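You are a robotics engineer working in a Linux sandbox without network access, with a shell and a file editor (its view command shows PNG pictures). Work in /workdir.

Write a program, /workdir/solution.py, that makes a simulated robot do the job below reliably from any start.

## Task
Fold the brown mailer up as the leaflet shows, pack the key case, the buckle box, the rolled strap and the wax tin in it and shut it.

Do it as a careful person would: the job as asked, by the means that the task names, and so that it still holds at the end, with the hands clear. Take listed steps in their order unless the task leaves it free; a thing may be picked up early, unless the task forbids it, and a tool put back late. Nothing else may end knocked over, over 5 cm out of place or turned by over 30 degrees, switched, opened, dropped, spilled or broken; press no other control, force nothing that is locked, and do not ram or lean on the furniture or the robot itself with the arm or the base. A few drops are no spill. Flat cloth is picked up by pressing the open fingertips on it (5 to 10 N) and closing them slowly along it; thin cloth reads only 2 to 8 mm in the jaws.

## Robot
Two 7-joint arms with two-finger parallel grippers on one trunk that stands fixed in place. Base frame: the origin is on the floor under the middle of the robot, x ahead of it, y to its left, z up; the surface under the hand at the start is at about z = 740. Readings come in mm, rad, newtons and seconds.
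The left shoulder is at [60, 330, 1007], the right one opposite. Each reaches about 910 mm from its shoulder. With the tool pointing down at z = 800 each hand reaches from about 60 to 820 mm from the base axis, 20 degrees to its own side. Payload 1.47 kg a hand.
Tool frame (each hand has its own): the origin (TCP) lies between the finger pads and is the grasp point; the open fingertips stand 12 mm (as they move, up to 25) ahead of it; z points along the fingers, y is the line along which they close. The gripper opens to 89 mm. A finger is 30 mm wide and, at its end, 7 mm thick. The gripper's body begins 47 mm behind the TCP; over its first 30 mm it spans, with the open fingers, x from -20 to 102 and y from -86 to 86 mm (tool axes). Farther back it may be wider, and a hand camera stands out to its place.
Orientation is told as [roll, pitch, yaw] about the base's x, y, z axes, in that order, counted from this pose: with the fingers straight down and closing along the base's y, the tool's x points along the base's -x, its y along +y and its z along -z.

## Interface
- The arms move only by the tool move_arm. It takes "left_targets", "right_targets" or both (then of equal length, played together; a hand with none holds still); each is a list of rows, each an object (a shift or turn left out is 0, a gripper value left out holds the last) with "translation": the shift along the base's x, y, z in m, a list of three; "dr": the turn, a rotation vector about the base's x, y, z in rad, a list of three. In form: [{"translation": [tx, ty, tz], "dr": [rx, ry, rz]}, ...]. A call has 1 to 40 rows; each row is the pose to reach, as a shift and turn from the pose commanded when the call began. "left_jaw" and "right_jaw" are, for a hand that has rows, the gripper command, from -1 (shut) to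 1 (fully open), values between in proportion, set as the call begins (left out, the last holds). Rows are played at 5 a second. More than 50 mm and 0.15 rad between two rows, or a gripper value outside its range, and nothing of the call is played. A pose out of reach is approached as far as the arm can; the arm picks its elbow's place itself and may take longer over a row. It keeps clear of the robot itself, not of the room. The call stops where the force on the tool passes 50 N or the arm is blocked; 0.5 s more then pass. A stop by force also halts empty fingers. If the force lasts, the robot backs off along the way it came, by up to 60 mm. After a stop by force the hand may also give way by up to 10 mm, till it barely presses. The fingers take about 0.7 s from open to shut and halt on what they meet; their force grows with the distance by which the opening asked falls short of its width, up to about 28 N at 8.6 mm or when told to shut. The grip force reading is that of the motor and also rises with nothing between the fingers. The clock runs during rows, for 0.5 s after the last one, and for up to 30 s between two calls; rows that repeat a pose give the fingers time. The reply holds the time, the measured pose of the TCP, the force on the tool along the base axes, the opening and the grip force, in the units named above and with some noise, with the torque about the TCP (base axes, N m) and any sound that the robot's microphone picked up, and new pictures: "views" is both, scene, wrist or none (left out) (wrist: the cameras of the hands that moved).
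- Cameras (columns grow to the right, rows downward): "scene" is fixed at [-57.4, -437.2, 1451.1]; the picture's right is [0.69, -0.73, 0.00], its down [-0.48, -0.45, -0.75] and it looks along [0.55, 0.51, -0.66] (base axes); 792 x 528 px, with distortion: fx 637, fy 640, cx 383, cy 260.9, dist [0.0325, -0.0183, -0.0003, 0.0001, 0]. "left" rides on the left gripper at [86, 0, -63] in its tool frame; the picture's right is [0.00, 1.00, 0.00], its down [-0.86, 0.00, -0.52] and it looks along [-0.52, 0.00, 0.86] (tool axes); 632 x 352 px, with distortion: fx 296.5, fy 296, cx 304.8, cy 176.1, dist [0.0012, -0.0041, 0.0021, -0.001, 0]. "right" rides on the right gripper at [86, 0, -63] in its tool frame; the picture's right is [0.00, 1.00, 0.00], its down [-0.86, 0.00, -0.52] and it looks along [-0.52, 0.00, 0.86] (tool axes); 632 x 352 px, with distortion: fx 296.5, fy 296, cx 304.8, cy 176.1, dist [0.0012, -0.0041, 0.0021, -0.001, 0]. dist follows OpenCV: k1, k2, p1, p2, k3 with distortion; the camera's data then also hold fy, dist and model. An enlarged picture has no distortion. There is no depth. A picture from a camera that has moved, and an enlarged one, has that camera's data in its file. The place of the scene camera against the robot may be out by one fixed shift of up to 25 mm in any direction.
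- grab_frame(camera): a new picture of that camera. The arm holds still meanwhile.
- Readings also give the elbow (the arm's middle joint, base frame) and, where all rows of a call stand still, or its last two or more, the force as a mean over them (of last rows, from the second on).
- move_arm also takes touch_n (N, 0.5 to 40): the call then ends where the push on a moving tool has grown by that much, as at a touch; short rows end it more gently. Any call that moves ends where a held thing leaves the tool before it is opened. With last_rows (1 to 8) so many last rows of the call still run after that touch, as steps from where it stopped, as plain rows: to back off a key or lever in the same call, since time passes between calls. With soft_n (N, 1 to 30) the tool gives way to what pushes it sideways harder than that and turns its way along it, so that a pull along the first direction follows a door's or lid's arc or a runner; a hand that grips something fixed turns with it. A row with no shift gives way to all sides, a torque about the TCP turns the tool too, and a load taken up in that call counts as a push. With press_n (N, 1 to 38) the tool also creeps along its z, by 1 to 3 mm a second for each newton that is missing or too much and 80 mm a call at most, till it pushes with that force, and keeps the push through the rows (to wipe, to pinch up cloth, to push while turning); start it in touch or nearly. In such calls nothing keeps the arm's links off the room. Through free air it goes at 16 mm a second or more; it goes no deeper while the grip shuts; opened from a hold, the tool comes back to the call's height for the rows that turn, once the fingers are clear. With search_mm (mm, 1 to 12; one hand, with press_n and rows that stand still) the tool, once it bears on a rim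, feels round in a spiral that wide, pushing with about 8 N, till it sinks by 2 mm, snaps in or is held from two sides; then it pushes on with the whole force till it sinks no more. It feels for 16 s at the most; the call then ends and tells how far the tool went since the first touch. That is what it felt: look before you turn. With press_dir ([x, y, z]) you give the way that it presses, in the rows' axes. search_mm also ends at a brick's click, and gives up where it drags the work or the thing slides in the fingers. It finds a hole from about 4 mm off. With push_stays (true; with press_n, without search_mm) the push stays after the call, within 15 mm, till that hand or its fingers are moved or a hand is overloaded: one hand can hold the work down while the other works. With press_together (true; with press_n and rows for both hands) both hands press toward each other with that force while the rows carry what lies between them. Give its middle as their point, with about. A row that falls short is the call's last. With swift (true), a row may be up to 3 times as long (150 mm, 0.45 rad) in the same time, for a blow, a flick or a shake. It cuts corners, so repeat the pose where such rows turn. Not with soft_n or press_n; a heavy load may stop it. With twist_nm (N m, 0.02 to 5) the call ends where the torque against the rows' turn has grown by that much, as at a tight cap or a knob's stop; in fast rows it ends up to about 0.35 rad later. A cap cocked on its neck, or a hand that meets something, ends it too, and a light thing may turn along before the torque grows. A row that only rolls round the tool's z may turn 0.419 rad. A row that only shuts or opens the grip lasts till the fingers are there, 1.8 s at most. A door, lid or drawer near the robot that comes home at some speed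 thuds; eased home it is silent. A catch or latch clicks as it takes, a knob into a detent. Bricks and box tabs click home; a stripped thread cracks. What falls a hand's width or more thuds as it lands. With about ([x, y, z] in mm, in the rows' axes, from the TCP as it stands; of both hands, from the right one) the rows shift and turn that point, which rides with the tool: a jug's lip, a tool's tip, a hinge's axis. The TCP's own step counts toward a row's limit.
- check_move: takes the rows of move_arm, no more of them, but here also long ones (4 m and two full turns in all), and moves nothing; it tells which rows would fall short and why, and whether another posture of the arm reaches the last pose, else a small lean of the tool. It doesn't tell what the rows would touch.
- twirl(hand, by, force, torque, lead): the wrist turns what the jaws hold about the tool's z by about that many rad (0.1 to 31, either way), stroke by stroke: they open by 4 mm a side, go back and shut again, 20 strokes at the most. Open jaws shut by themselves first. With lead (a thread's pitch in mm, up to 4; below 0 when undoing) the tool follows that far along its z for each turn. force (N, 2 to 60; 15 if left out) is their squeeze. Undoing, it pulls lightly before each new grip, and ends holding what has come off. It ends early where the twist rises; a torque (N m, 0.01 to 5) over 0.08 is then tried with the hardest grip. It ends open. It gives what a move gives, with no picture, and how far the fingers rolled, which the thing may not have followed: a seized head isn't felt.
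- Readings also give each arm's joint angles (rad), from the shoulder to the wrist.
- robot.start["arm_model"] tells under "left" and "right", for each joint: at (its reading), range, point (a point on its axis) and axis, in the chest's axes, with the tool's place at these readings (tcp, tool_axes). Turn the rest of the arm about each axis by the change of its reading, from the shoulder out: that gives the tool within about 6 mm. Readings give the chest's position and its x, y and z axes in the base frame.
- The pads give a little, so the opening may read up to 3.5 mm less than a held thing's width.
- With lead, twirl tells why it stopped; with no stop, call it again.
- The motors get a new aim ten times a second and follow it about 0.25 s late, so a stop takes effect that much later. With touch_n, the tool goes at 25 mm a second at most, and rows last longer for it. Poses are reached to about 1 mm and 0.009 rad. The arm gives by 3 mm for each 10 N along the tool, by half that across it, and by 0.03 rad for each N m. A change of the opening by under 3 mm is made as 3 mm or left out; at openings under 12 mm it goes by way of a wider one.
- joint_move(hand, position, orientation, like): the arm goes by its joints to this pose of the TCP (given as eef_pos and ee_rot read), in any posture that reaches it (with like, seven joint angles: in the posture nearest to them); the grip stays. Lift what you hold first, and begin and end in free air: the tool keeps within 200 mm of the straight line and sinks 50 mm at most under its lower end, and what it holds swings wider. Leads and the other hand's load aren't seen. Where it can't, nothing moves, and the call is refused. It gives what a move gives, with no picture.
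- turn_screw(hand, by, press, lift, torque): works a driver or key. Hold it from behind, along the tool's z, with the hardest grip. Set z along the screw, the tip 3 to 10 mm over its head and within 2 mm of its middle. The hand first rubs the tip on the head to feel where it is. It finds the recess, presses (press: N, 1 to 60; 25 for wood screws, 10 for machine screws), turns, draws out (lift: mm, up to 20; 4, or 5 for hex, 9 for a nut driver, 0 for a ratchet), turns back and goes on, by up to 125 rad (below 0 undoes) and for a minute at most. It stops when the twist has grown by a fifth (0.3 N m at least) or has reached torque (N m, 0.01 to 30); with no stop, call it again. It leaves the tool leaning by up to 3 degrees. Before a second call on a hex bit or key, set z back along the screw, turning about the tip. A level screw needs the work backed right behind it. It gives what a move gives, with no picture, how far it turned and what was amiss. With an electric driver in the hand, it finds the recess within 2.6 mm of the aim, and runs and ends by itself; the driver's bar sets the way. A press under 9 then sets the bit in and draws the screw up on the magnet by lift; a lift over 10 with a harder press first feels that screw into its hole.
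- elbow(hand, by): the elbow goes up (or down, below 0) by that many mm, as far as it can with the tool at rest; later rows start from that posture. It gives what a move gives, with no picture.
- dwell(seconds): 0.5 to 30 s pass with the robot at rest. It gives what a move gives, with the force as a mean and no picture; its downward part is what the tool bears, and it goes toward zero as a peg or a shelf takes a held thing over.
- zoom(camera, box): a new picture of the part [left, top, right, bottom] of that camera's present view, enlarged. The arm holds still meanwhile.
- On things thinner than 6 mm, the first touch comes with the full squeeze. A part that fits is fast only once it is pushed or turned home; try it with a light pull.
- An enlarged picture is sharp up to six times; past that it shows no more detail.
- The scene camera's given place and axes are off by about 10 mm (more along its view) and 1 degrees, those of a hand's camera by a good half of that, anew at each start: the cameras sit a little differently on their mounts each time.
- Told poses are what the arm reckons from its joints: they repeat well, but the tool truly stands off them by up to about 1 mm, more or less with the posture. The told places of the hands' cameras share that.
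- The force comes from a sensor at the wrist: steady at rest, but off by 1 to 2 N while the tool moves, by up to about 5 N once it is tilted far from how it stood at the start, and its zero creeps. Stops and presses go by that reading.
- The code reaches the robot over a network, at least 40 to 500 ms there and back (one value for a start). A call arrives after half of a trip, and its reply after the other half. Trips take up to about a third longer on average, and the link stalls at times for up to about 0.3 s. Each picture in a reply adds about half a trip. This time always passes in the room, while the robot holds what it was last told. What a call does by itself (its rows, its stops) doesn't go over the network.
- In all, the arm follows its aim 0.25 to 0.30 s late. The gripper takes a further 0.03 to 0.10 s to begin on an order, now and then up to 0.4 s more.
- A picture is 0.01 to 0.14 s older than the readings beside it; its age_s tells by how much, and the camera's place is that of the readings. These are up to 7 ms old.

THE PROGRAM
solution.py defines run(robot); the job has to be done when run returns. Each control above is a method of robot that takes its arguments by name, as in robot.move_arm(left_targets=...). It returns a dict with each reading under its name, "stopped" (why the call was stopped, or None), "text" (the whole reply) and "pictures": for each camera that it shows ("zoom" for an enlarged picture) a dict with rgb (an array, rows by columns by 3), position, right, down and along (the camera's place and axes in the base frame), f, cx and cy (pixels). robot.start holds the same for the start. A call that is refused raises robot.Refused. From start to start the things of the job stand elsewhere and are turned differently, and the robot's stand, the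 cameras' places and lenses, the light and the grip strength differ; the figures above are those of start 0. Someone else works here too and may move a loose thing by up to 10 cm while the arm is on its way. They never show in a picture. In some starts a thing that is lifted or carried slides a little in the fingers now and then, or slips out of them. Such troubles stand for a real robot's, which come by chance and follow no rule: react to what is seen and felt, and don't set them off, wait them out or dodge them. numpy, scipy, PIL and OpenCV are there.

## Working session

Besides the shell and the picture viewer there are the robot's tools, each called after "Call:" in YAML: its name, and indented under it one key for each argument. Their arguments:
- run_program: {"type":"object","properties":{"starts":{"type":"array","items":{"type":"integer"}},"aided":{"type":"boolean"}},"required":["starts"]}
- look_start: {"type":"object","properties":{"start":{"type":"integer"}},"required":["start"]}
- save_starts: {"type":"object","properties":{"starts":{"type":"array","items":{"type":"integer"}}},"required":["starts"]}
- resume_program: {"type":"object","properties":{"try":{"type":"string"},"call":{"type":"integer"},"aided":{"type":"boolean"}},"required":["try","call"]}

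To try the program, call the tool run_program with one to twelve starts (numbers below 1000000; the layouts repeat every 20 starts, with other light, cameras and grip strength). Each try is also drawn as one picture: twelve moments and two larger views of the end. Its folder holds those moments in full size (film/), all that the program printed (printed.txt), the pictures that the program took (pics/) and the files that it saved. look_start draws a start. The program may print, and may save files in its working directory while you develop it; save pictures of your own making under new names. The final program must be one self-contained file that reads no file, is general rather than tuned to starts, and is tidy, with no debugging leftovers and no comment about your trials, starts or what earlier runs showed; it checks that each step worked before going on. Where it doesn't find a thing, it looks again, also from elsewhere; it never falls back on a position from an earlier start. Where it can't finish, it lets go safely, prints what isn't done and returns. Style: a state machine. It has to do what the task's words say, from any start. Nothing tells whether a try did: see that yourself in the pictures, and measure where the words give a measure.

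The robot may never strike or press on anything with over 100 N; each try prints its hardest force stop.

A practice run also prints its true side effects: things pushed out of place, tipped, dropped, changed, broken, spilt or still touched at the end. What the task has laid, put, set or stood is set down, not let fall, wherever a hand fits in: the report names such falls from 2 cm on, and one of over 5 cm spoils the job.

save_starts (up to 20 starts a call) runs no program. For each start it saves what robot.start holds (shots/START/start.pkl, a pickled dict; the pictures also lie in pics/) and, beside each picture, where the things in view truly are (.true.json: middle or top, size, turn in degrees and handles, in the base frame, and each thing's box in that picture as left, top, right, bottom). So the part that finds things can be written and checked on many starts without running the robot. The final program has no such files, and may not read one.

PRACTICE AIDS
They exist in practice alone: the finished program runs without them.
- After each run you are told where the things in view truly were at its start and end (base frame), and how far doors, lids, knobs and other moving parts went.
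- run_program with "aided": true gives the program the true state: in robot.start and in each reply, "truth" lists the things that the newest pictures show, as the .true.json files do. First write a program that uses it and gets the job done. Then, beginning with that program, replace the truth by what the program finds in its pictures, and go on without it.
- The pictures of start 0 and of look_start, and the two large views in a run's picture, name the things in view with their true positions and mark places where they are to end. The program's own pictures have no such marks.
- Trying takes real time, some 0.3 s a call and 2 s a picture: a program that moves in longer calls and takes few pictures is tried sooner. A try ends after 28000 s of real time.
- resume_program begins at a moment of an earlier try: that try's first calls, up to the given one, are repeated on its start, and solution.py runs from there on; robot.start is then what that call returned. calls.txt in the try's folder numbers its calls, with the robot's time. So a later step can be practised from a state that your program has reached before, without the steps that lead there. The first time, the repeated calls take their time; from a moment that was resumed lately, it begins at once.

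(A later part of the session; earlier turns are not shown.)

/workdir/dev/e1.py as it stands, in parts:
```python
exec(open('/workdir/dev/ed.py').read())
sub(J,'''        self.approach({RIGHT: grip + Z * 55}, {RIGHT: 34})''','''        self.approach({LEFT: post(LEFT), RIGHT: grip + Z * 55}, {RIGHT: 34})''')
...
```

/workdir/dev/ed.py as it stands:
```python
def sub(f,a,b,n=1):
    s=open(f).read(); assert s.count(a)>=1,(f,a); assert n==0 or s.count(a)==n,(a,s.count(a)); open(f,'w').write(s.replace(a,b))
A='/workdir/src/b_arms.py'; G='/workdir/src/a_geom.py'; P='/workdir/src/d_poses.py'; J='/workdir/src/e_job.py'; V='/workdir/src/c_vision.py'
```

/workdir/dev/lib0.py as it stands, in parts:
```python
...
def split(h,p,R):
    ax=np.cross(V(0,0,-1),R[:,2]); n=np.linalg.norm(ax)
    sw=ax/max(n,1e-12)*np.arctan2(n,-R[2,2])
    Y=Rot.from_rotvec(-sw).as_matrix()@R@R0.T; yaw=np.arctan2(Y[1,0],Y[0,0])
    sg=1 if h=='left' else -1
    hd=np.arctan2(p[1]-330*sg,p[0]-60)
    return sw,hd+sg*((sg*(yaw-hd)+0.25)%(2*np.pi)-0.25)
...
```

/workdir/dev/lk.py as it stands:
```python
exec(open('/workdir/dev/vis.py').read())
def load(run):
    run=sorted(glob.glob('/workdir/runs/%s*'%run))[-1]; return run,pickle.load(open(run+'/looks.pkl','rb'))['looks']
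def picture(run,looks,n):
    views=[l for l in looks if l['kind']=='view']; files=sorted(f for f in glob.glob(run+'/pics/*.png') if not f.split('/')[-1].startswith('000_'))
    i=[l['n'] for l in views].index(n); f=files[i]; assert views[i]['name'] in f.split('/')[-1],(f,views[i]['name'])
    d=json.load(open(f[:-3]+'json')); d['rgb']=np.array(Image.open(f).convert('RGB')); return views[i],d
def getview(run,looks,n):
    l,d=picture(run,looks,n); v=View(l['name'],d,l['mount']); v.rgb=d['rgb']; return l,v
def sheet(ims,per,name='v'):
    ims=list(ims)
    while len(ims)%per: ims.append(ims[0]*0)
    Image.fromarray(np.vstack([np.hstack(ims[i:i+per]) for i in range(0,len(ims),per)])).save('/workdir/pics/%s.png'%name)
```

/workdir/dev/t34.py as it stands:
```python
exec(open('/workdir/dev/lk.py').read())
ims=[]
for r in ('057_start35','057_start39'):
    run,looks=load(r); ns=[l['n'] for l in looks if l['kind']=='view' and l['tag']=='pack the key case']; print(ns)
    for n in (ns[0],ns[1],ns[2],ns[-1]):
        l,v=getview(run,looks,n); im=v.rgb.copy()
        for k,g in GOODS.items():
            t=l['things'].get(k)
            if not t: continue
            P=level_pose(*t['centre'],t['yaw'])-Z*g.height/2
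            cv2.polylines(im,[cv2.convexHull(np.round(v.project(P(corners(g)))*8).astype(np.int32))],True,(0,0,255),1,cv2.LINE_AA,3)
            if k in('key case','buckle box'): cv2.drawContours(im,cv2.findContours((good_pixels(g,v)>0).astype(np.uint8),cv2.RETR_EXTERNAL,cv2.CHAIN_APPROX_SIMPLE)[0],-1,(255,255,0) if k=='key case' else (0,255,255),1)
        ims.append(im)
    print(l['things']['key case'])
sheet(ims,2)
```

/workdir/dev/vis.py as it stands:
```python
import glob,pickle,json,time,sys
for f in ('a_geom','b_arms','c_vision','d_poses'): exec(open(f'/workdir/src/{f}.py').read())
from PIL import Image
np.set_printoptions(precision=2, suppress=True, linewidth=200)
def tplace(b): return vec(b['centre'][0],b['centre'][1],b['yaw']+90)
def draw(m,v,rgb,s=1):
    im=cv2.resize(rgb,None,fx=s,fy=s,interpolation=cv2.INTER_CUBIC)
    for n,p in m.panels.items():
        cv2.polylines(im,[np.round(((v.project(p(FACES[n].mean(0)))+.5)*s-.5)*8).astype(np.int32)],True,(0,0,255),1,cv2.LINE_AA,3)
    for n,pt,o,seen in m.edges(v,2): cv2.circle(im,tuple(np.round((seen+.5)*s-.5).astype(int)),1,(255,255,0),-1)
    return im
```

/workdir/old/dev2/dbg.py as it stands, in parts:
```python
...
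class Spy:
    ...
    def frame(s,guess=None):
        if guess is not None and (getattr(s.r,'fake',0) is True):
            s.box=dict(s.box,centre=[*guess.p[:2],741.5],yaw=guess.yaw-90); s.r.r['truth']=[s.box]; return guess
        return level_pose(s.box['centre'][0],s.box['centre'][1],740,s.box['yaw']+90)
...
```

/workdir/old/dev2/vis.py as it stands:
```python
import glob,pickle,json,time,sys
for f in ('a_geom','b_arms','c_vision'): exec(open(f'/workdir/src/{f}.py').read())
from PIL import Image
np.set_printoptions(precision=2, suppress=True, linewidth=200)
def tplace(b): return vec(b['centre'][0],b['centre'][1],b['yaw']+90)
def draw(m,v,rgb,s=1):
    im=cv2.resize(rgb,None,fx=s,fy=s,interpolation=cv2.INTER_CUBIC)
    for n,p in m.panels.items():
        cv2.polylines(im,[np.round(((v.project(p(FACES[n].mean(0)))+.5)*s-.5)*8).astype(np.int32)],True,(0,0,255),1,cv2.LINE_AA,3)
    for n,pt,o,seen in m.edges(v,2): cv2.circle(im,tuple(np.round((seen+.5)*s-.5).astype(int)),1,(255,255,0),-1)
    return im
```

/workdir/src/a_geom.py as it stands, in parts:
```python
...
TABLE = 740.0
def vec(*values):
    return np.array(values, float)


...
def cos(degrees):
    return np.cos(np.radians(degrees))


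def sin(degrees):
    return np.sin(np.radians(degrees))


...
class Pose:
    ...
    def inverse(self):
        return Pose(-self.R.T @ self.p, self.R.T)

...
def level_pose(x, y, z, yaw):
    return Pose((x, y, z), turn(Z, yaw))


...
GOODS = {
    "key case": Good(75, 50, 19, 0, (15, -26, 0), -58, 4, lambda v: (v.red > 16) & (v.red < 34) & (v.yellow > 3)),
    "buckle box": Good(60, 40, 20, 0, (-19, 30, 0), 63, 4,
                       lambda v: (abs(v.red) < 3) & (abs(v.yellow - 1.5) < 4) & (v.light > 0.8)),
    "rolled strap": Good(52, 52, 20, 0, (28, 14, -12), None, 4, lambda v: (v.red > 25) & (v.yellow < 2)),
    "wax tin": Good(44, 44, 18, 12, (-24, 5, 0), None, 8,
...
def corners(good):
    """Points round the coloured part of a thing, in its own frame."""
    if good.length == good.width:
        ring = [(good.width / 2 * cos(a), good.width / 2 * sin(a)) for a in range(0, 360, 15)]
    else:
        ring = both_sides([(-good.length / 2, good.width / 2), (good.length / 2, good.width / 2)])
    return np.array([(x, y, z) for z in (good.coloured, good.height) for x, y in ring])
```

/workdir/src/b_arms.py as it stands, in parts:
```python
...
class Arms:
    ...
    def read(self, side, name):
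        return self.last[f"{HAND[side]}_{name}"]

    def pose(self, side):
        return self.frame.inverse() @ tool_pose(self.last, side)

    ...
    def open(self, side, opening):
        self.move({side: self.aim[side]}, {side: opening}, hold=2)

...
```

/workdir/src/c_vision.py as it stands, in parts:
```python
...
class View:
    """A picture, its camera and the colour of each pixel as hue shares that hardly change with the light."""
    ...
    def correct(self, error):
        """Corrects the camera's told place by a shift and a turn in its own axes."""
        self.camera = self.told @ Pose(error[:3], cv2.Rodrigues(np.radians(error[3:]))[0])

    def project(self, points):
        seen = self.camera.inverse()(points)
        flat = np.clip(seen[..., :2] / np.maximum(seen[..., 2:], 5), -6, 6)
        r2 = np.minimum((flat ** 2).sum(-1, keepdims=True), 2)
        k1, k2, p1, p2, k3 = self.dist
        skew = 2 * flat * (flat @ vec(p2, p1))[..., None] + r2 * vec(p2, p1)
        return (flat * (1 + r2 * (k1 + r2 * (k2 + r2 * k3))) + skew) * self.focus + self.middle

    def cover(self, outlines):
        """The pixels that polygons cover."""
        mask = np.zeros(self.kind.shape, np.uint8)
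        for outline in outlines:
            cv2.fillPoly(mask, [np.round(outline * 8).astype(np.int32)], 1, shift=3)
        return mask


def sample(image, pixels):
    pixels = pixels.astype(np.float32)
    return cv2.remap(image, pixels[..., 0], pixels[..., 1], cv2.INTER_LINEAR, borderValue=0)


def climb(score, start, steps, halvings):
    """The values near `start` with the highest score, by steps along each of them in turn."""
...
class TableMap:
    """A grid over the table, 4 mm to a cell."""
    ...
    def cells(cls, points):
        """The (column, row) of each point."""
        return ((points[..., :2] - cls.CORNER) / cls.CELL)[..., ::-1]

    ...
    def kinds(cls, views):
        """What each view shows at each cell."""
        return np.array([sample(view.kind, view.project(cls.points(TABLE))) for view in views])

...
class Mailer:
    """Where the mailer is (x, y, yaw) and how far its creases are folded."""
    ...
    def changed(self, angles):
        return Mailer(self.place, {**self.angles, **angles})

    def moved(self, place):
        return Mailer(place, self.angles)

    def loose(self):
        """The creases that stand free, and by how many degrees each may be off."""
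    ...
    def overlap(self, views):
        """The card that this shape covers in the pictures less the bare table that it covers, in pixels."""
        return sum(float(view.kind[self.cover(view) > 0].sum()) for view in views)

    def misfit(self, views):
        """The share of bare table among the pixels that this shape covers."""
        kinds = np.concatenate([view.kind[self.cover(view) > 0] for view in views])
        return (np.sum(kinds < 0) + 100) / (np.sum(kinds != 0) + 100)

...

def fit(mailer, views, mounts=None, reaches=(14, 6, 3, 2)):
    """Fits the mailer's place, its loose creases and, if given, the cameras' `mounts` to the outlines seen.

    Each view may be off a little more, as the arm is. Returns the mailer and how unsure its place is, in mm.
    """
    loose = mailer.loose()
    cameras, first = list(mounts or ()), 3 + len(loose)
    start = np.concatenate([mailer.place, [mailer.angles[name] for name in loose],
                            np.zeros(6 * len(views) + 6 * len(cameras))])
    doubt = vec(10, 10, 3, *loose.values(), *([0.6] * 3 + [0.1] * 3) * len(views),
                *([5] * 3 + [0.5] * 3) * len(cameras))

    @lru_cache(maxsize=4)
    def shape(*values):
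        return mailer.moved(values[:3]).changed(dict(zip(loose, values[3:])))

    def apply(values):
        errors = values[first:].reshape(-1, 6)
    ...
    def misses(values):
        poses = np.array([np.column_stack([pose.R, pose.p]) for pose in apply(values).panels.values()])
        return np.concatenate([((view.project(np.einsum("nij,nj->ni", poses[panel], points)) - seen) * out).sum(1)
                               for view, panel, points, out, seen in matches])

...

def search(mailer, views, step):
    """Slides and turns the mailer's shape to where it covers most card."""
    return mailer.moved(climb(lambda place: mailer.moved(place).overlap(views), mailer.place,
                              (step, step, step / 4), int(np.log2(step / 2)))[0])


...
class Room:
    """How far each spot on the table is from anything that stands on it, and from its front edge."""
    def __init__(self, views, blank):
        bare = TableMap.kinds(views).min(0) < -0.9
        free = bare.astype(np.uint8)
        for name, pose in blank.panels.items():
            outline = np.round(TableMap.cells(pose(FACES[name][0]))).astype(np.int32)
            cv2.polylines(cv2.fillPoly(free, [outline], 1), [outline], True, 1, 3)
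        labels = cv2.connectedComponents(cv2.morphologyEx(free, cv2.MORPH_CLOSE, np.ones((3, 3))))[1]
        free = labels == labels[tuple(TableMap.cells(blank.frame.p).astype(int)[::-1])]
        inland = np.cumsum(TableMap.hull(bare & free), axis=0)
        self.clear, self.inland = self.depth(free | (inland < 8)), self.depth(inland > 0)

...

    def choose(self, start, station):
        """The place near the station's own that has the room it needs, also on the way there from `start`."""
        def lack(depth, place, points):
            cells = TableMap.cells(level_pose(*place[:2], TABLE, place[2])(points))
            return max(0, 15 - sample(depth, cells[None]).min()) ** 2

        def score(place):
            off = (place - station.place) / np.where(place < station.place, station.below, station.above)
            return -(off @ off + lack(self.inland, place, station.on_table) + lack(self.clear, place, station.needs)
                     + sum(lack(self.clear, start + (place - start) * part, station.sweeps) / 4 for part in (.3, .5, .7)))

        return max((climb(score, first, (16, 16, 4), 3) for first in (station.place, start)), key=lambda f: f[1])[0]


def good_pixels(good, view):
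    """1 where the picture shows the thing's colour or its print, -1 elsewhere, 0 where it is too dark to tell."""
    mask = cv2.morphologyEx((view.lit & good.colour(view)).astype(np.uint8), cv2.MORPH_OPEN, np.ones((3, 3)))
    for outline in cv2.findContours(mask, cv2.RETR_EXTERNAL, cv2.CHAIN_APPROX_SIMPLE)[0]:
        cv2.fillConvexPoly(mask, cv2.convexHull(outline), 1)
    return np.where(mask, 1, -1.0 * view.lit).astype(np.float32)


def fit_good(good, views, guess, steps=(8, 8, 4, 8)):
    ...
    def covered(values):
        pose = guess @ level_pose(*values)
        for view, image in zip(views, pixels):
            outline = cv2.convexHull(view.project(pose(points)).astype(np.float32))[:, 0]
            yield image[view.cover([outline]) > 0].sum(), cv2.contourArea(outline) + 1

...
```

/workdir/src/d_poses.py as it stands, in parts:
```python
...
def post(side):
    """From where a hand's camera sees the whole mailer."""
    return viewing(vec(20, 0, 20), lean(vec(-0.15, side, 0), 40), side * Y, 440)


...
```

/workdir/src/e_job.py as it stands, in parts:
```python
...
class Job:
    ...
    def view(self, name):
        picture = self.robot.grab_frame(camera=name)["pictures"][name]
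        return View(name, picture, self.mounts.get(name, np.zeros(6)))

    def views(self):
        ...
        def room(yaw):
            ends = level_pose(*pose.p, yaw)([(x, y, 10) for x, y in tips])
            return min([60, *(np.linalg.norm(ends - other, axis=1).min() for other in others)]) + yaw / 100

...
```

```bash
cd /workdir && cat > dev/t38.py <<'EOF'
exec(open('/workdir/dev/lk.py').read())
import os
from collections import defaultdict
def cases(pref):
    out=[]
    for r in sorted(sum([glob.glob('/workdir/runs/%s*'%p) for p in pref],[])):
        run,looks=load(r.split('/')[-1])
        for L in looks:
            if L['kind']!='look' or not L['truth']: continue
            out.append((r[-11:],L,[getview(run,looks,n)[1] for n,_ in L['shots']]))
    return out
def evaluate(C,f,verbose=True):
    D=defaultdict(list)
    for r,L,views in C:
        m,uns=f(Mailer(*L['before']),views); D[L['tag']].append((*(m.place-L['truth'][0]),uns))
    A=np.vstack([np.array(v) for v in D.values()])
    if verbose:
        for k,v in D.items():
            v=np.array(v); print('%-26s'%k,len(v),'mean',v.mean(0),'sd',v.std(0)[:3],'max',np.abs(v).max(0))
    print('rms',np.sqrt((A[:,:3]**2).mean(0)),'max',np.abs(A).max(0))
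if __name__=='__main__':
    C=cases(sys.argv[1:] or ['056','057']); evaluate(C,fit)
EOF
OMP_NUM_THREADS=1 python3 dev/t38.py
```

```text
place the blank            8 mean [-0.43  0.05 -0.25  0.51] sd [0.53 0.29 0.22] max [1.32 0.73 0.56 0.56]
raise the back wall        11 mean [ 4.21  2.09 -0.13  0.64] sd [12.31  5.01  0.32] max [43.11 17.9   0.56  1.75]
raise the front wall       6 mean [-0.42 -0.22 -0.39  0.59] sd [0.49 0.81 0.13] max [1.13 1.43 0.6  0.62]
place it for the sides     6 mean [-0.55  0.83 -0.02  0.76] sd [0.73 0.63 0.26] max [1.75 1.74 0.53 0.93]
fold the left ears in      6 mean [ 0.3  -0.19  0.11  0.79] sd [0.76 1.07 0.17] max [1.64 1.67 0.42 0.95]
fold the right ears in     6 mean [ 0.3  -1.18 -0.01  0.57] sd [0.37 0.48 0.15] max [0.86 1.61 0.28 0.6 ]
lift the left side         7 mean [-0.43  0.73  0.12  0.79] sd [0.33 0.64 0.12] max [0.86 1.72 0.4  0.84]
roll the left side in      6 mean [-0.75  1.83  0.    0.6 ] sd [0.64 1.02 0.32] max [1.78 3.02 0.62 0.65]
lift the right side        10 mean [ 0.71 -1.09 -0.4   0.86] sd [0.86 0.44 0.45] max [2.16 1.91 1.29 0.9 ]
tip the lid back           3 mean [ 0.04  0.76 -0.35  0.54] sd [0.32 0.67 0.21] max [0.41 1.24 0.63 0.55]
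roll the right side in     4 mean [ 0.44 -0.49  0.03  0.57] sd [0.57 0.47 0.06] max [1.34 1.17 0.12 0.58]
place it for packing       5 mean [1.38 0.31 0.43 0.61] sd [1.38 0.51 0.53] max [2.71 1.   1.18 0.79]
pack the key case          4 mean [1.25 0.88 0.16 0.47] sd [0.55 0.57 0.14] max [1.96 1.6  0.39 0.57]
pack the buckle box        3 mean [0.59 0.73 0.09 0.45] sd [0.27 0.63 0.07] max [0.86 1.52 0.19 0.45]
pack the rolled strap      3 mean [0.66 0.51 0.05 0.49] sd [1.03 0.75 0.11] max [1.9  1.52 0.2  0.57]
pack the wax tin           3 mean [0.75 0.82 0.07 0.42] sd [0.64 0.62 0.07] max [1.58 1.65 0.17 0.42]
fold the wings in          3 mean [-0.35  1.66  0.09  3.57] sd [0.73 0.5  0.15] max [1.02 2.22 0.3  8.51]
fold the tuck              3 mean [-0.49 -0.69 -0.01  0.71] sd [0.5  0.58 0.34] max [0.86 1.19 0.47 0.72]
shut the lid               4 mean [-0.73  0.36 -0.05  0.79] sd [0.78 0.91 0.39] max [1.63 1.38 0.61 0.89]
rms [4.39 2.07 0.36] max [43.11 17.9   1.29  8.51]
```

```bash
cd /workdir && cat > dev/t39.py <<'EOF'
exec(open('/workdir/dev/t38.py').read().split("if __name")[0])
ims=[]
for r,L,views in cases([sys.argv[1]]):
    if sys.argv[2] in L['tag']:
        m,u=fit(Mailer(*L['before']),views); print(r,u,m.place-L['truth'][0],m.misfit(views))
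        ims+=[draw(m,v,v.rgb) for v in views]
sheet(ims[:8],2)
EOF
OMP_NUM_THREADS=1 python3 dev/t39.py 057 wings
```

```text
057_start21 8.50621349329341 [0.66 1.76 0.3 ] 0.059260587737951884
057_start24 0.8777611610957997 [-1.02  2.22  0.03] 0.07122733511522068
057_start35 1.324012963640173 [-0.69  1.01 -0.05] 0.1815106619850989
```

View /workdir/pics/v.png

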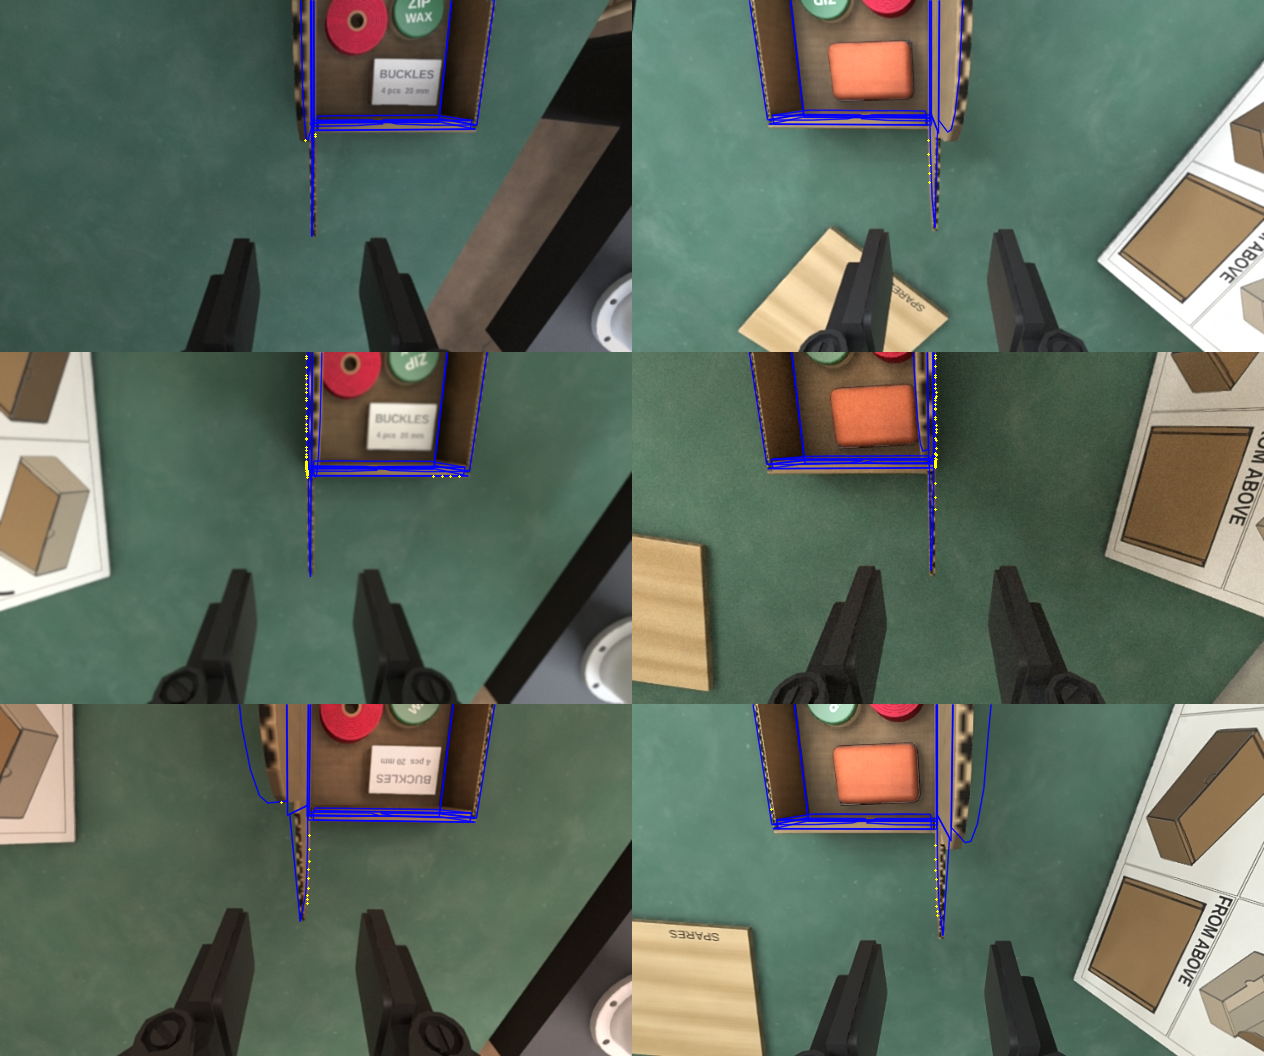

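```bash
cd /workdir && cat > dev/e2.py <<'EOF'
exec(open('/workdir/dev/ed.py').read())
sub(V,'''        free = labels == labels[tuple(TableMap.cells(blank.frame.p).astype(int)[::-1])]
''','''        self.free = free = labels == labels[tuple(TableMap.cells(blank.frame.p).astype(int)[::-1])]
''')
sub(V,'''    def choose(self, start, station):''','''    def behind(self, view):
        """The pixels that have free table for their backdrop."""
        pixels = np.moveaxis(np.indices(view.kind.shape)[::-1], 0, -1)
        rays = np.dstack([(pixels - view.middle) / view.focus, np.ones(view.kind.shape)]) @ view.camera.R.T
        spots = view.camera.p + rays * (TABLE - view.camera.p[2]) / np.minimum(rays[..., 2:], -0.05)
        return sample(self.free.astype(np.float32), TableMap.cells(spots)) > 0.5

    def choose(self, start, station):''')
sub(V,'''    def cover(self, outlines):
        """The pixels that polygons cover."""''','''    def outline(self, points):
        return cv2.convexHull(self.project(points).astype(np.float32))[:, 0]

    def cover(self, outlines):
        """The pixels that polygons cover."""''')
sub(V,'''            outline = cv2.convexHull(view.project(pose(points)).astype(np.float32))[:, 0]
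''','''            outline = view.outline(pose(points))
''')
sub(J,'''        return View(name, picture, self.mounts.get(name, np.zeros(6)))
''','''        view = View(name, picture, self.mounts.get(name, np.zeros(6)))
        if self.room is not None:
            view.kind[(view.kind > 0) & ~self.room.behind(view)] = 0  # other things are brown, too
        if "wax tin" in self.packed:
            tin = self.mailer.frame(corners(GOODS["wax tin"]) * 1.4 + vec(*GOODS["wax tin"].spot[:2], 0))
            view.kind[(view.kind < 0) & (view.cover([view.outline(tin)]) > 0)] = 0  # it is as green as the table
        return view
''')
EOF
python3 dev/e2.py; cat > dev/t40.py <<'EOF'
exec(open('/workdir/dev/lk.py').read())
def roomof(run,looks):
    S=[l for l in looks if l['kind']=='survey'][-1]
    views=[]
    for n,name in S['shots'][3:]:
        l,v=getview(run,looks,n); v.correct(S['mounts'][name]); views.append(v)
    return Room(views,Mailer(*S['after']))
if __name__=='__main__':
  ims=[]
  for r in ('057_start21','057_start24','057_start35'):
    run,looks=load(r); room=roomof(run,looks); L=[l for l in looks if l['kind']=='measure' and 'check' in l['tag']][0]
    views=[getview(run,looks,n)[1] for n,_ in L['shots']]; m=Mailer(*L['before']); print(L['tag'],m.place,L['truth'][0],L['unseen'],L['after'][0])
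    for v in views:
        t=time.time(); b=room.behind(v); v.kind[(v.kind>0)&~b]=0; im=v.rgb.copy(); im[~b]//=3; im[v.kind>0,0]=255; ims.append(im)
    print(time.time()-t)
    for x,y in ((0,0),(70,0),(-70,0),(0,70),(0,-70)):
        s=search(m.moved(m.place+(x,y,0)),views,16); print(s.place,s.overlap(views),s.misfit(views))
    t=m.moved(L['truth'][0]); print([(a,round(t.changed({'lid':a}).overlap(views))) for a in (-20,0,16,40,60,70,80,85,90)])
  sheet(ims,2)
EOF
OMP_NUM_THREADS=1 python3 dev/t40.py
```

```text
check the box [495.37 148.38  23.61] [452. 125.  17.] {'lid': np.float64(45.393367829615265), 'tuck': np.float64(51.757232135636556)} [452.38 126.5   16.94]
0.03657054901123047
[453.37 126.38  17.11] 27185.0 0.01326240879847608
[453.37 126.38  17.11] 27185.0 0.01326240879847608
[453.37 126.38  17.11] 27185.0 0.01326240879847608
[453.37 126.38  17.11] 27185.0 0.01326240879847608
[453.37 126.38  17.11] 27185.0 0.01326240879847608
[(-20, 13125), (0, 22810), (16, 25170), (40, 24302), (60, 24058), (70, 25203), (80, 26537), (85, 26902), (90, 27008)]
check the box [494.8  144.95  23.64] [456. 126.  17.] {'lid': np.float64(45.15962575414639), 'tuck': np.float64(52.0)} [455.83 125.89  16.45]
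0.021966218948364258
[456.8  124.95  16.14] 27640.0 0.008214285714285714
[456.8  124.95  16.14] 27640.0 0.008214285714285714
[456.8  124.95  16.14] 27640.0 0.008214285714285714
[456.8  124.95  16.14] 27640.0 0.008214285714285714
[456.8  124.95  16.14] 27640.0 0.008214285714285714
[(-20, 12505), (0, 21057), (16, 22240), (40, 22206), (60, 24118), (70, 25583), (80, 27179), (85, 27625), (90, 27650)]
check the box [498.43 148.09  22.67] [457. 128.  16.] {'lid': np.float64(45.18580164974408), 'tuck': np.float64(52.0)} [457.62 127.11  15.92]
0.03072834014892578
[458.43 126.09  15.67] 28088.0 0.0149057127010538
[458.43 126.09  15.67] 28088.0 0.0149057127010538
[458.43 126.09  15.67] 28088.0 0.0149057127010538
[458.43 126.09  15.67] 28088.0 0.0149057127010538
[458.43 126.09  15.67] 28088.0 0.0149057127010538
[(-20, 12101), (0, 20674), (16, 21763), (40, 21985), (60, 24501), (70, 26130), (80, 27612), (85, 28078), (90, 28095)]
```

View /workdir/pics/v.png

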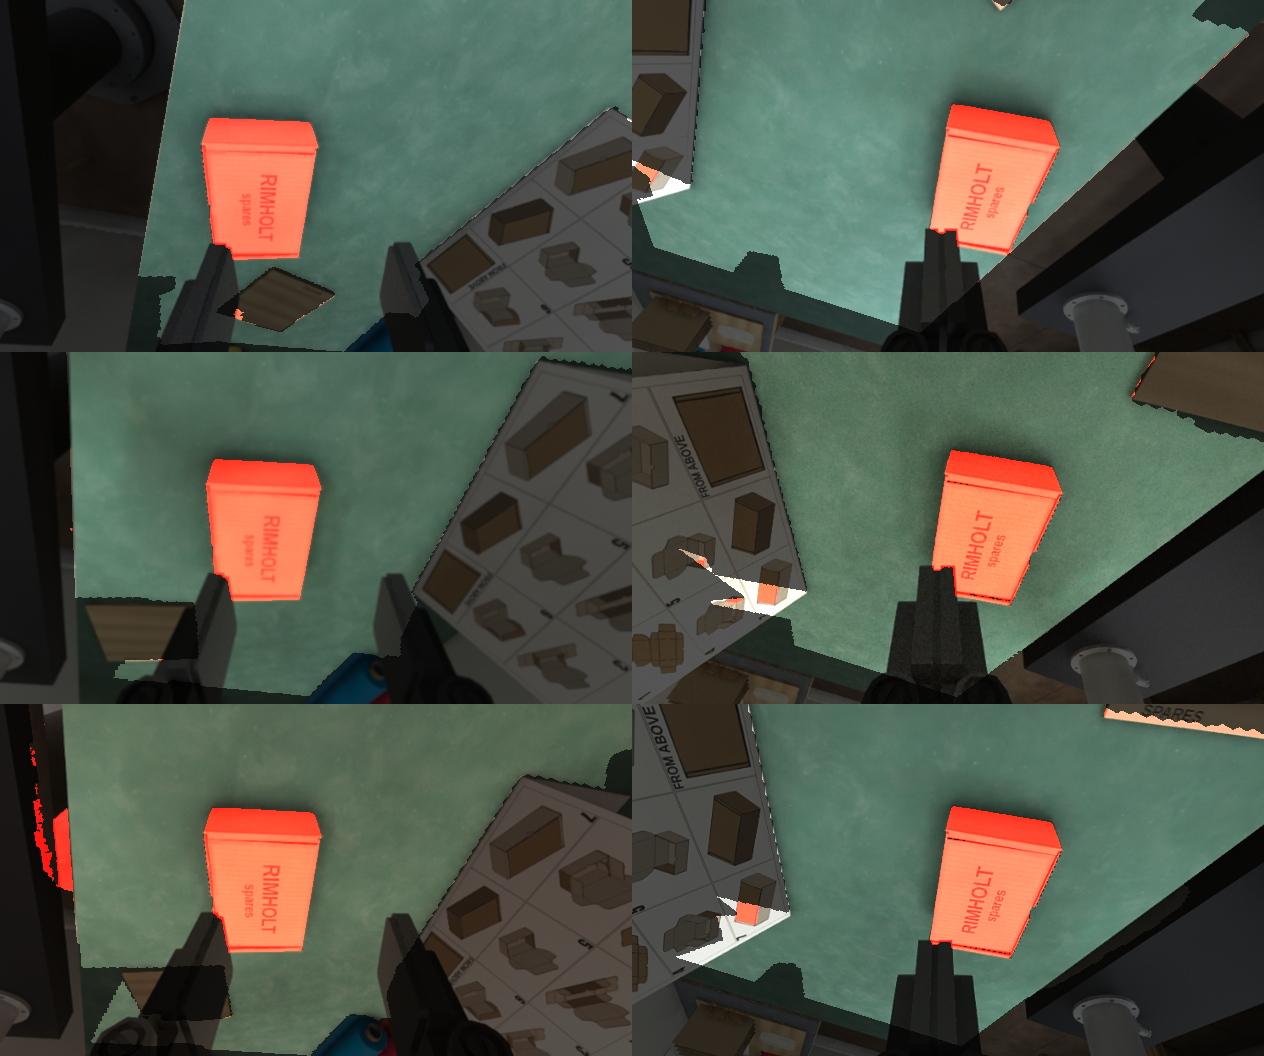

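```bash
cd /workdir && cat > dev/t41.py <<'EOF'
exec(open('/workdir/dev/lk.py').read())
run,looks=load(sys.argv[1]); S=[l for l in looks if l['kind']=='survey'][-1]; ims=[];maps=[]
print(S['shots'])
for n,name in S['shots'][3:]:
    l,v=getview(run,looks,n); v.correct(S['mounts'][name]); im=v.rgb.copy(); im[v.kind<0,2]=255; ims.append(im)
    maps.append(np.uint8(TableMap.kinds([v])[0]*100+128))
sheet(ims,2); sheet(maps,3,'w')
EOF
OMP_NUM_THREADS=1 python3 dev/t41.py 057_start24
```

```text
[(1, 'scene'), (2, 'left'), (3, 'right'), (6, 'left'), (9, 'right'), (12, 'left'), (15, 'left'), (19, 'right'), (22, 'right')]
```

View /workdir/pics/v.png

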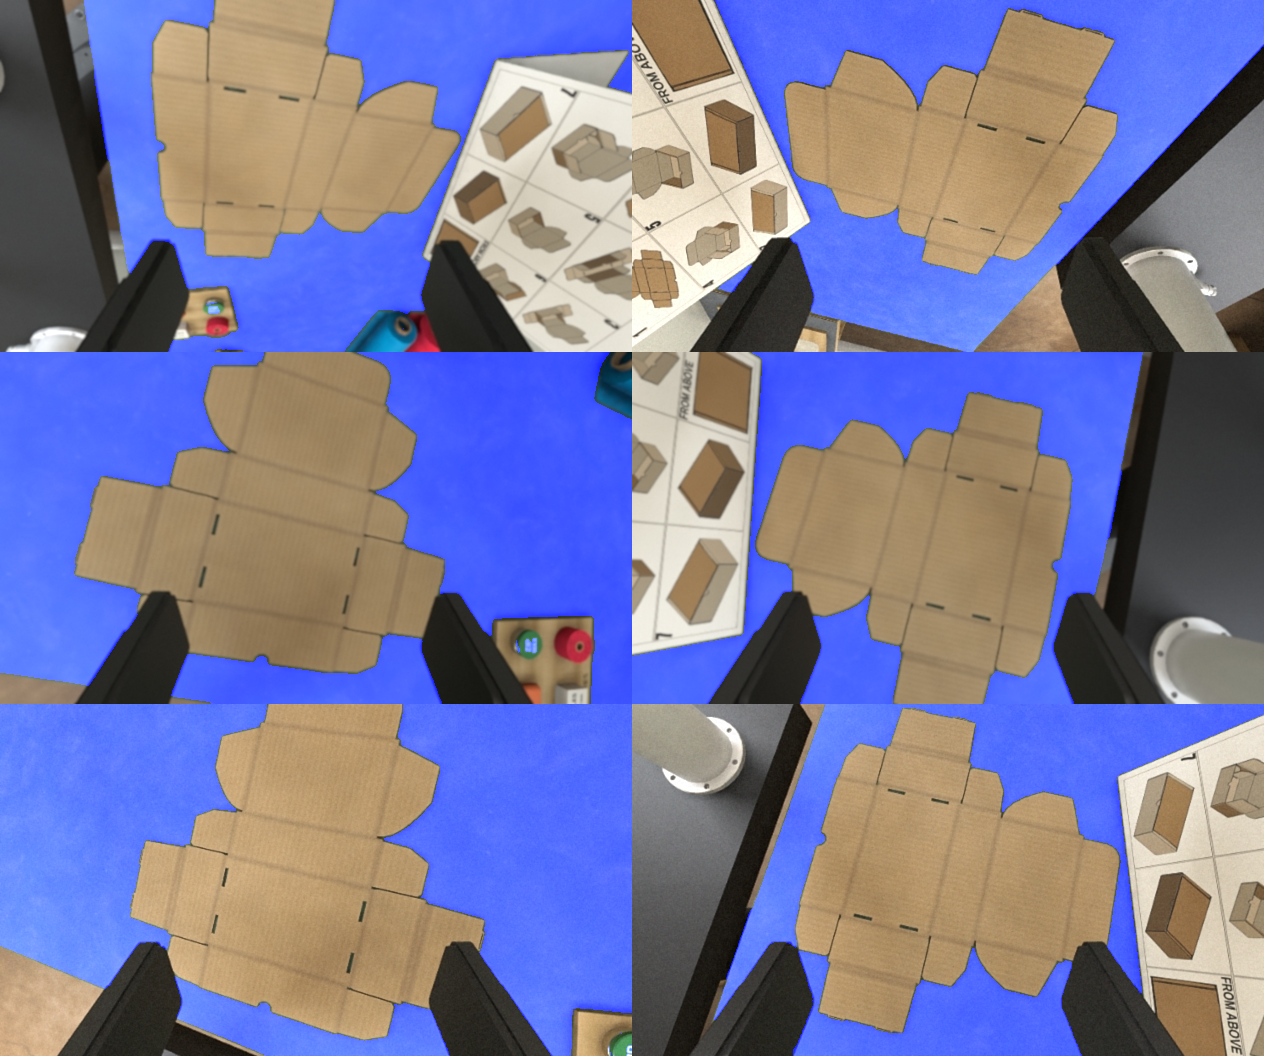

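```bash
cd /workdir && cat > dev/t42.py <<'EOF'
exec(open('/workdir/dev/t38.py').read().split("if __name")[0])
C=[c for c in cases(['056','057']) if not('056' in c[0] and 'back wall' in c[1]['tag']) and 'wings' not in c[1]['tag']]
src=open('/workdir/src/c_vision.py').read(); src=src[src.index('def fit(mailer'):src.index('def search')]
for label,rep in (('base',[]),
   ('dist',[("""        return np.concatenate([((view.project(np.einsum("nij,nj->ni", poses[panel], points)) - seen) * out).sum(1)
""","""        return np.concatenate([((view.project(P:=np.einsum("nij,nj->ni", poses[panel], points)) - seen) * out).sum(1)*np.minimum(1,view.camera.inverse()(P)[:,2]/300)
""")]),
   ('tight',[("[0.6] * 3 + [0.1] * 3","[0.2] * 3 + [0.05] * 3")]),
   ('loose8',[("*loose.values()","*(2*np.array(list(loose.values())))")]),
   ):
    s=src
    for a,b in rep: assert a in s; s=s.replace(a,b)
    exec(s); print(label); evaluate(C,fit,False)
EOF
OMP_NUM_THREADS=1 python3 dev/t42.py
```

```text
base
rms [0.95 1.06 0.36] max [2.71 3.02 1.29 0.95]
dist
rms [1.02 1.07 0.56] max [4.23 2.96 3.72 1.09]
tight
rms [1.   1.18 0.79] max [3.22 3.33 6.5  0.7 ]
loose8
rms [0.98 1.07 0.53] max [3.99 3.   3.84 1.  ]
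```

```bash
cd /workdir && OMP_NUM_THREADS=1 python3 dev/t34.py; python3 -c "
exec(open('/workdir/dev/vis.py').read()); print(post(1).p,post(-1).p)"; grep -h 'good ' runs/057_start{24,21}/trace.txt | cut -c1-150
```

```text
[311, 314, 316, 322, 323, 325]
{'name': 'key case', 'centre': [519.0, 130.0, 838.0], 'size': [75.0, 50.0, 19.0], 'yaw': 22.0, 'tilt': 0, 'foot_top_z': [828.0, 848.0]}
[312, 315, 317, 323, 324, 326]
{'name': 'key case', 'centre': [520.0, 135.0, 836.0], 'size': [75.0, 50.0, 19.0], 'yaw': 22.0, 'tilt': 0, 'foot_top_z': [826.0, 846.0]}
[-15.78 185.53 307.47] [ -15.78 -185.53  307.47]
   good key case [ 285.8 -160.6  738.8] 12.0 share 0.96 moved [ 7.8  1.7 -6.2] err [ 6.8  1.4 -9.8] -1.0
   good key case [ 285.8 -160.6  741. ] 13.0 share 0.94 moved [0.  0.  2.2] err [ 6.8  1.4 -7.5] -0.0
   good key case [525.3 129.8 822.9] 22.1 share 0.92 moved [ 0.5  0.2 -1. ] err [ 7.3  2.9 -4.6] 0.1
   good buckle box [ 294.9 -257.5  748. ] -168.0 share 0.92 moved [-1.1 -4.3  3. ] err [-6.1 -1.5 -1. ] -1.0
   good buckle box [ 293.9 -257.7  747. ] -168.0 share 0.84 moved [-1.  -0.2 -1. ] err [-7.1 -1.7 -2. ] -1.0
   good buckle box [467.4 165.3 823.6] 22.4 share 1.00 moved [-5.8 -2.4 -0. ] err [ 1.4  1.2 -2.4] 0.4
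   good rolled strap [ 395.5 -233.5  749.5] 0.0 share 0.97 moved [ 4.  -2.5  4.5] err [-0.5  0.5  0.5] -13.0
   good rolled strap [ 396.  -233.5  748.8] 0.0 share 0.97 moved [ 0.5  0.  -0.8] err [ 0.   0.5 -0.2] -13.0
   good rolled strap [522.2 170.9 823.5] 9.9 share 1.00 moved [ 0.   0.  -0.7] err [ 0.1 -0.1 -0.5] -34.1
   good wax tin [ 383.  -144.   748.8] 0.0 share 0.88 moved [2.  1.  3.8] err [ 1.   0.  -0.2] -12.0
   good wax tin [ 383.5 -144.   746.8] 0.0 share 0.91 moved [ 0.5  0.  -2. ] err [ 1.5  0.  -2.2] -12.0
   good wax tin [478.8 143.5 821.3] 22.1 share 0.97 moved [ 0.5  0.2 -2.5] err [ 2.8  1.5 -3.7] -18.9
   good key case [533.8  94.7 743. ] 28.0 share 0.67 moved [-3.1 -5.6  0. ] err [-0.2 -2.3  0.5] 3.0
   good buckle box [458.7 199.3 743. ] 22.1 share 0.94 moved [-2.1  1.3  0. ] err [-0.3 -0.7  0. ] 1.1
   good rolled strap [523.4 169.9 743. ] 10.1 share 1.00 moved [ 0.7 -0.9  0. ] err [ 0.4 -0.1  0. ] -33.9
   good wax tin [475.3 141.6 743. ] 22.1 share 0.77 moved [-2.6 -1.6  0. ] err [ 0.3 -0.4  0. ] -18.9
   good key case [ 627.6 -258.9  743.5] 160.0 share 0.91 moved [ 7.7 -2.3 -1.5] err [ 7.6 -1.9 -5. ] 0.0
   good key case [ 628.6 -259.3  742.5] 161.0 share 0.90 moved [ 0.9 -0.3 -1. ] err [ 8.6 -2.3 -6. ] 1.0
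   good key case [528.1 134.6 823.7] 22.4 share 0.89 moved [-0.5 -0.2 -0. ] err [ 8.1  3.5 -3.8] 0.4
   good buckle box [ 655.6 -171.1  746.8] -19.5 share 1.01 moved [ 0.1 -1.1  1.8] err [ 2.6 -0.1 -2.2] 0.5
   good buckle box [ 655.6 -171.1  747. ] -19.5 share 0.99 moved [0.  0.  0.2] err [ 2.6 -0.1 -2. ] 0.5
   good buckle box [476.7 171.5 825.1] 22.2 share 0.99 moved [-0.2 -0.1  1. ] err [ 1.6  1.6 -0.9] 0.2
   good rolled strap [ 563.5 -140.   748. ] 0.0 share 0.98 moved [ 0.  -3.5  3. ] err [ 1.5 -2.  -1. ] 20.0
   good rolled strap [ 563.5 -140.   748. ] 0.0 share 0.98 moved [0. 0. 0.] err [ 1.5 -2.  -1. ] 20.0
   good rolled strap [526.3 174.  824.6] 10.4 share 1.01 moved [0. 0. 0.] err [ 3.2  1.  -0.4] -41.6
   good wax tin [ 527.5 -222.5  746. ] 0.0 share 0.88 moved [1. 0. 1.] err [ 2.5  0.5 -3. ] 20.0
   good wax tin [ 529.  -223.5  744.5] 0.0 share 0.92 moved [ 1.5 -1.  -1.5] err [ 4.  -0.5 -4.5] 20.0
   good wax tin [482.1 146.9 823.8] 22.0 share 0.97 moved [ 0.5  0.2 -0.3] err [ 4.1  1.9 -4.2] -4.0
   good key case [536.3  97.2 743. ] 22.2 share 0.74 moved [-4.6 -7.3  0. ] err [ 1.3 -1.8  0.5] -1.8
   good buckle box [462.3 201.5 743. ] 21.1 share 0.94 moved [-1.9 -0.8  0. ] err [ 1.3 -1.5  0. ] 0.1
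   good rolled strap [524.1 173.6 743. ] 10.1 share 1.00 moved [-1.9 -0.8  0. ] err [ 1.1 -0.4  0. ] -41.9
   good wax tin [477.7 144.1 743. ] 22.1 share 0.81 moved [-3.6 -3.1  0. ] err [ 0.7 -0.9  0. ] -3.9
```

View /workdir/pics/v.png

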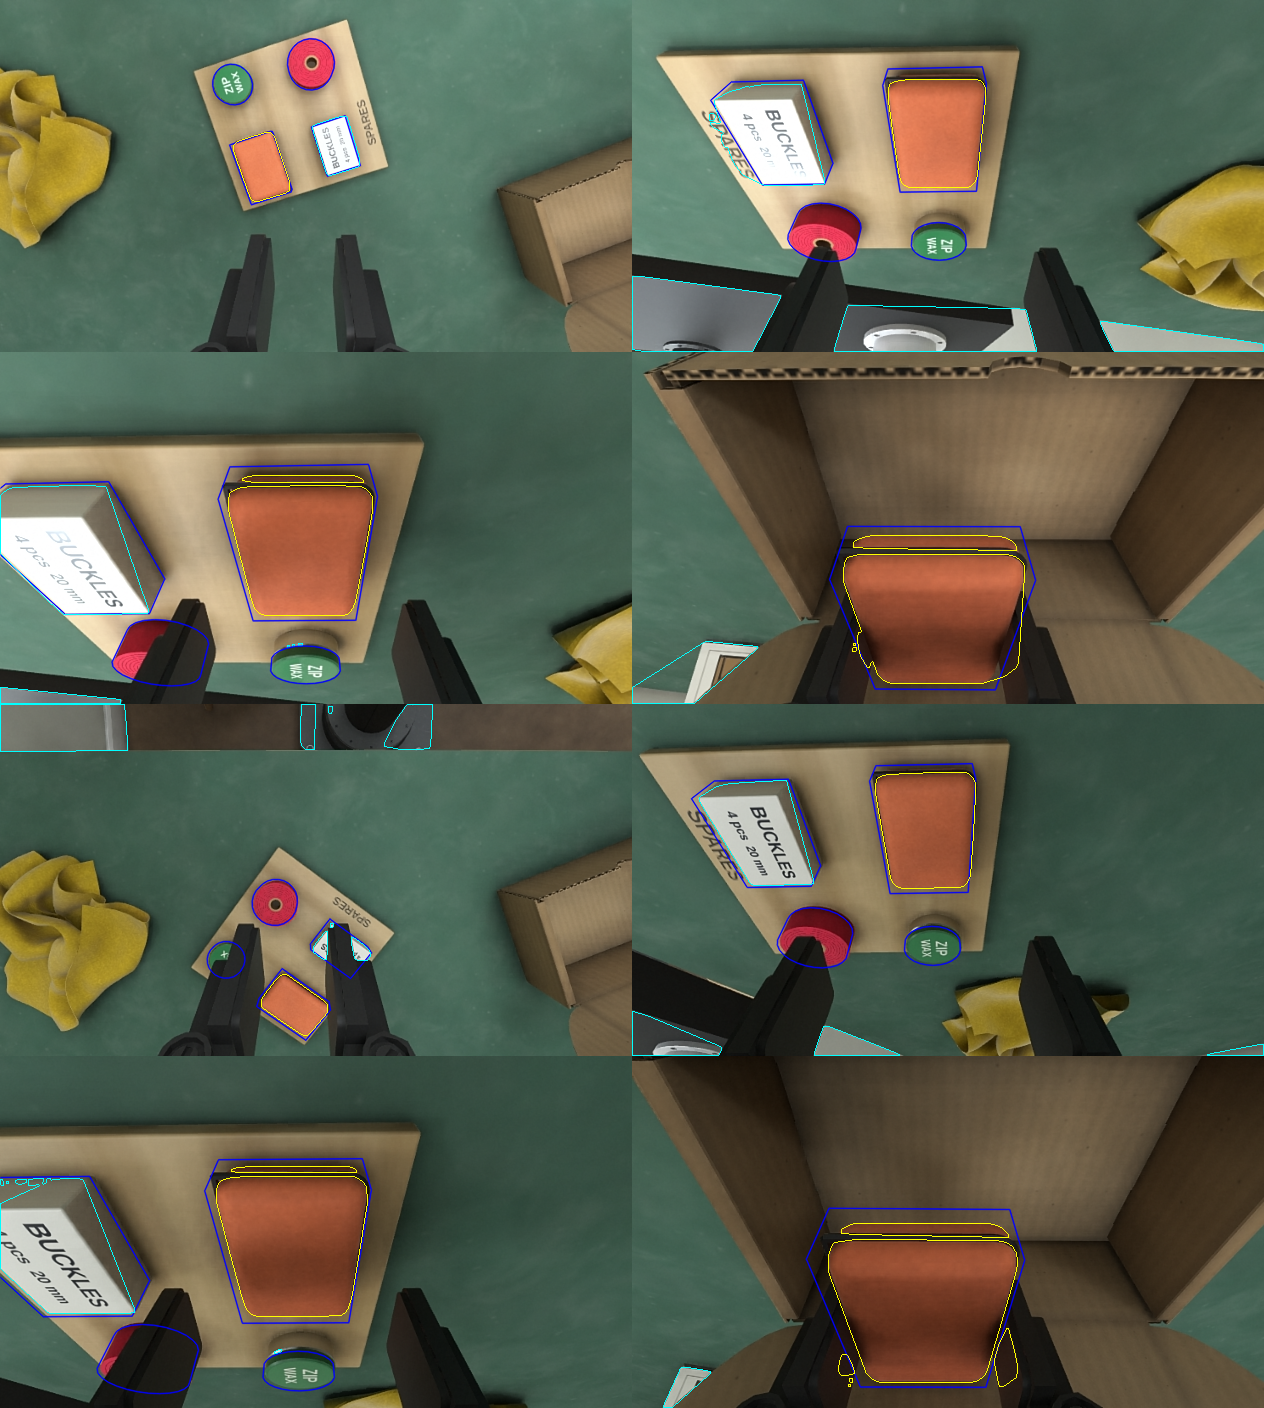

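```bash
cd /workdir && cat > dev/t43.py <<'EOF'
exec(open('/workdir/dev/lk.py').read())
def ring(l,w,r,z): return [(sx*(l/2-r)+r*cos(a),sy*(w/2-r)+r*sin(a),z) for q,(sx,sy) in enumerate(((1,1),(-1,1),(-1,-1),(1,-1))) for a in q*90+np.arange(0,91,18)]
D={k:[] for k in GOODS}
for r in sorted(glob.glob('/workdir/runs/057*')):
    run,looks=load(r.split('/')[-1])
    for l in looks:
        if l['kind']=='view' and l['name']=='right' and l['tag'].startswith('pack'):
            v=getview(run,looks,l['n'])[1]
            for k,g in GOODS.items():
                t=l['things'].get(k)
                if not t or k not in l['tag']: continue
                P=level_pose(*t['centre'],t['yaw'])-Z*g.height/2; px=v.project(P(corners(g)))
                if (px<0).any() or (px>(632,352)).any() or l['held'] or v.camera.inverse()(P.p)[2]<20: continue
                D[k].append((v,P,good_pixels(g,v)))
for k,g in GOODS.items():
    def score(q):
        low,i0,i1,r=q; r=np.clip(r,0.1,g.width/2-max(i0,i1)) if g.length!=g.width else None
        pts=np.array(sum([ring(g.length-2*i,g.width-2*i,r or g.width/2-i,z) for i,z in((i0,low),(i1,g.height))],[])); s=0
        for v,P,im in D[k]:
            o=v.outline(P(pts)); s+=im[v.cover([o])>0].sum()/cv2.contourArea(v.outline(P(corners(g))))
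        return s/len(D[k])
    print(k,len(D[k]),score((g.coloured,0,0,0)),climb(score,(g.coloured,0,0,3),(2,1,1,2),2))
EOF
OMP_NUM_THREADS=1 python3 dev/t43.py
```

```text
key case 13 0.61989254 (array([12.  , -0.25,  4.25,  8.  ]), np.float32(0.72014165))
buckle box 6 0.8535463 (array([5. , 0. , 0. , 3.5]), np.float32(0.88942575))
rolled strap 6 0.9462769 (array([1.5 , 0.  , 0.25, 3.  ]), np.float32(0.9535942))
wax tin 9 0.4739944 (array([11. ,  1.5,  1.5,  3. ]), np.float32(0.5409301))
```

```bash
cd /workdir && cat dev/v6.py | head -30; python3 - <<'EOF'
import json,glob
for s in range(20):
    T={}
    for f in glob.glob(f'/workdir/shots/{s}/pics/*.true.json'):
        d=json.load(open(f)); d=d if isinstance(d,list) else d.get('things',d)
        for t in d:
            if 'centre' in t and 'mailer' not in t['name']: T[t['name']]=t
    print(s,'; '.join(f"{k} {t['centre'][0]:.0f},{t['centre'][1]:.0f}" for k,t in T.items() if k not in('key case','buckle box','rolled strap','wax tin')))
EOF
```

```text
exec(open('/workdir/dev/vis.py').read())
for n in range(20):
    st=pickle.load(open(f'shots/{n}/start.pkl','rb')); V=[View(k,p) for k,p in st['pictures'].items()]
    b=[t for f in glob.glob(f'shots/{n}/pics/*.true.json') for t in json.load(open(f))['things'] if t['name']=='brown mailer'][0]
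    T={t['name']:t for t in json.load(open(f'shots/{n}/pics/000_right.true.json'))['things']}; v=[v for v in V if v.name=='right'][0]; out=[]; t0=time.time()
    for k,g in GOODS.items():
        p=find_good(g,v,vec(470,-210)); vis=k in T and 'box' in T[k] and T[k]['box'][1]>3
        out.append('-' if p is None and not vis else 'MISS' if p is None else 'FALSE' if k not in T else '%.0f/%.0f'%(np.linalg.norm(p.p[:2]-T[k]['centre'][:2]),((p.yaw-T[k]['yaw']+90)%180-90)*(g.length!=g.width)))
    print(n,np.round(find_blank(V).place-tplace(b)),out,'%.1f'%(time.time()-t0))
0 spares board 432,-280
1 spares board 597,-193; lining 529,-506
2 spares board 376,-288
3 spares board 496,-204
4 spares board 333,-203
5 spares board 386,-193
6 spares board 584,-241
7 spares board 505,-162
8 spares board 410,-202
9 spares board 443,-139; lining 429,-456
10 spares board 529,-174
11 spares board 513,-195
12 spares board 404,-181
13 spares board 495,-215
14 spares board 502,-136
15 
16 
17 spares board 410,-150
18 spares board 382,-122
19 spares board 555,-223; lining 529,-506
```

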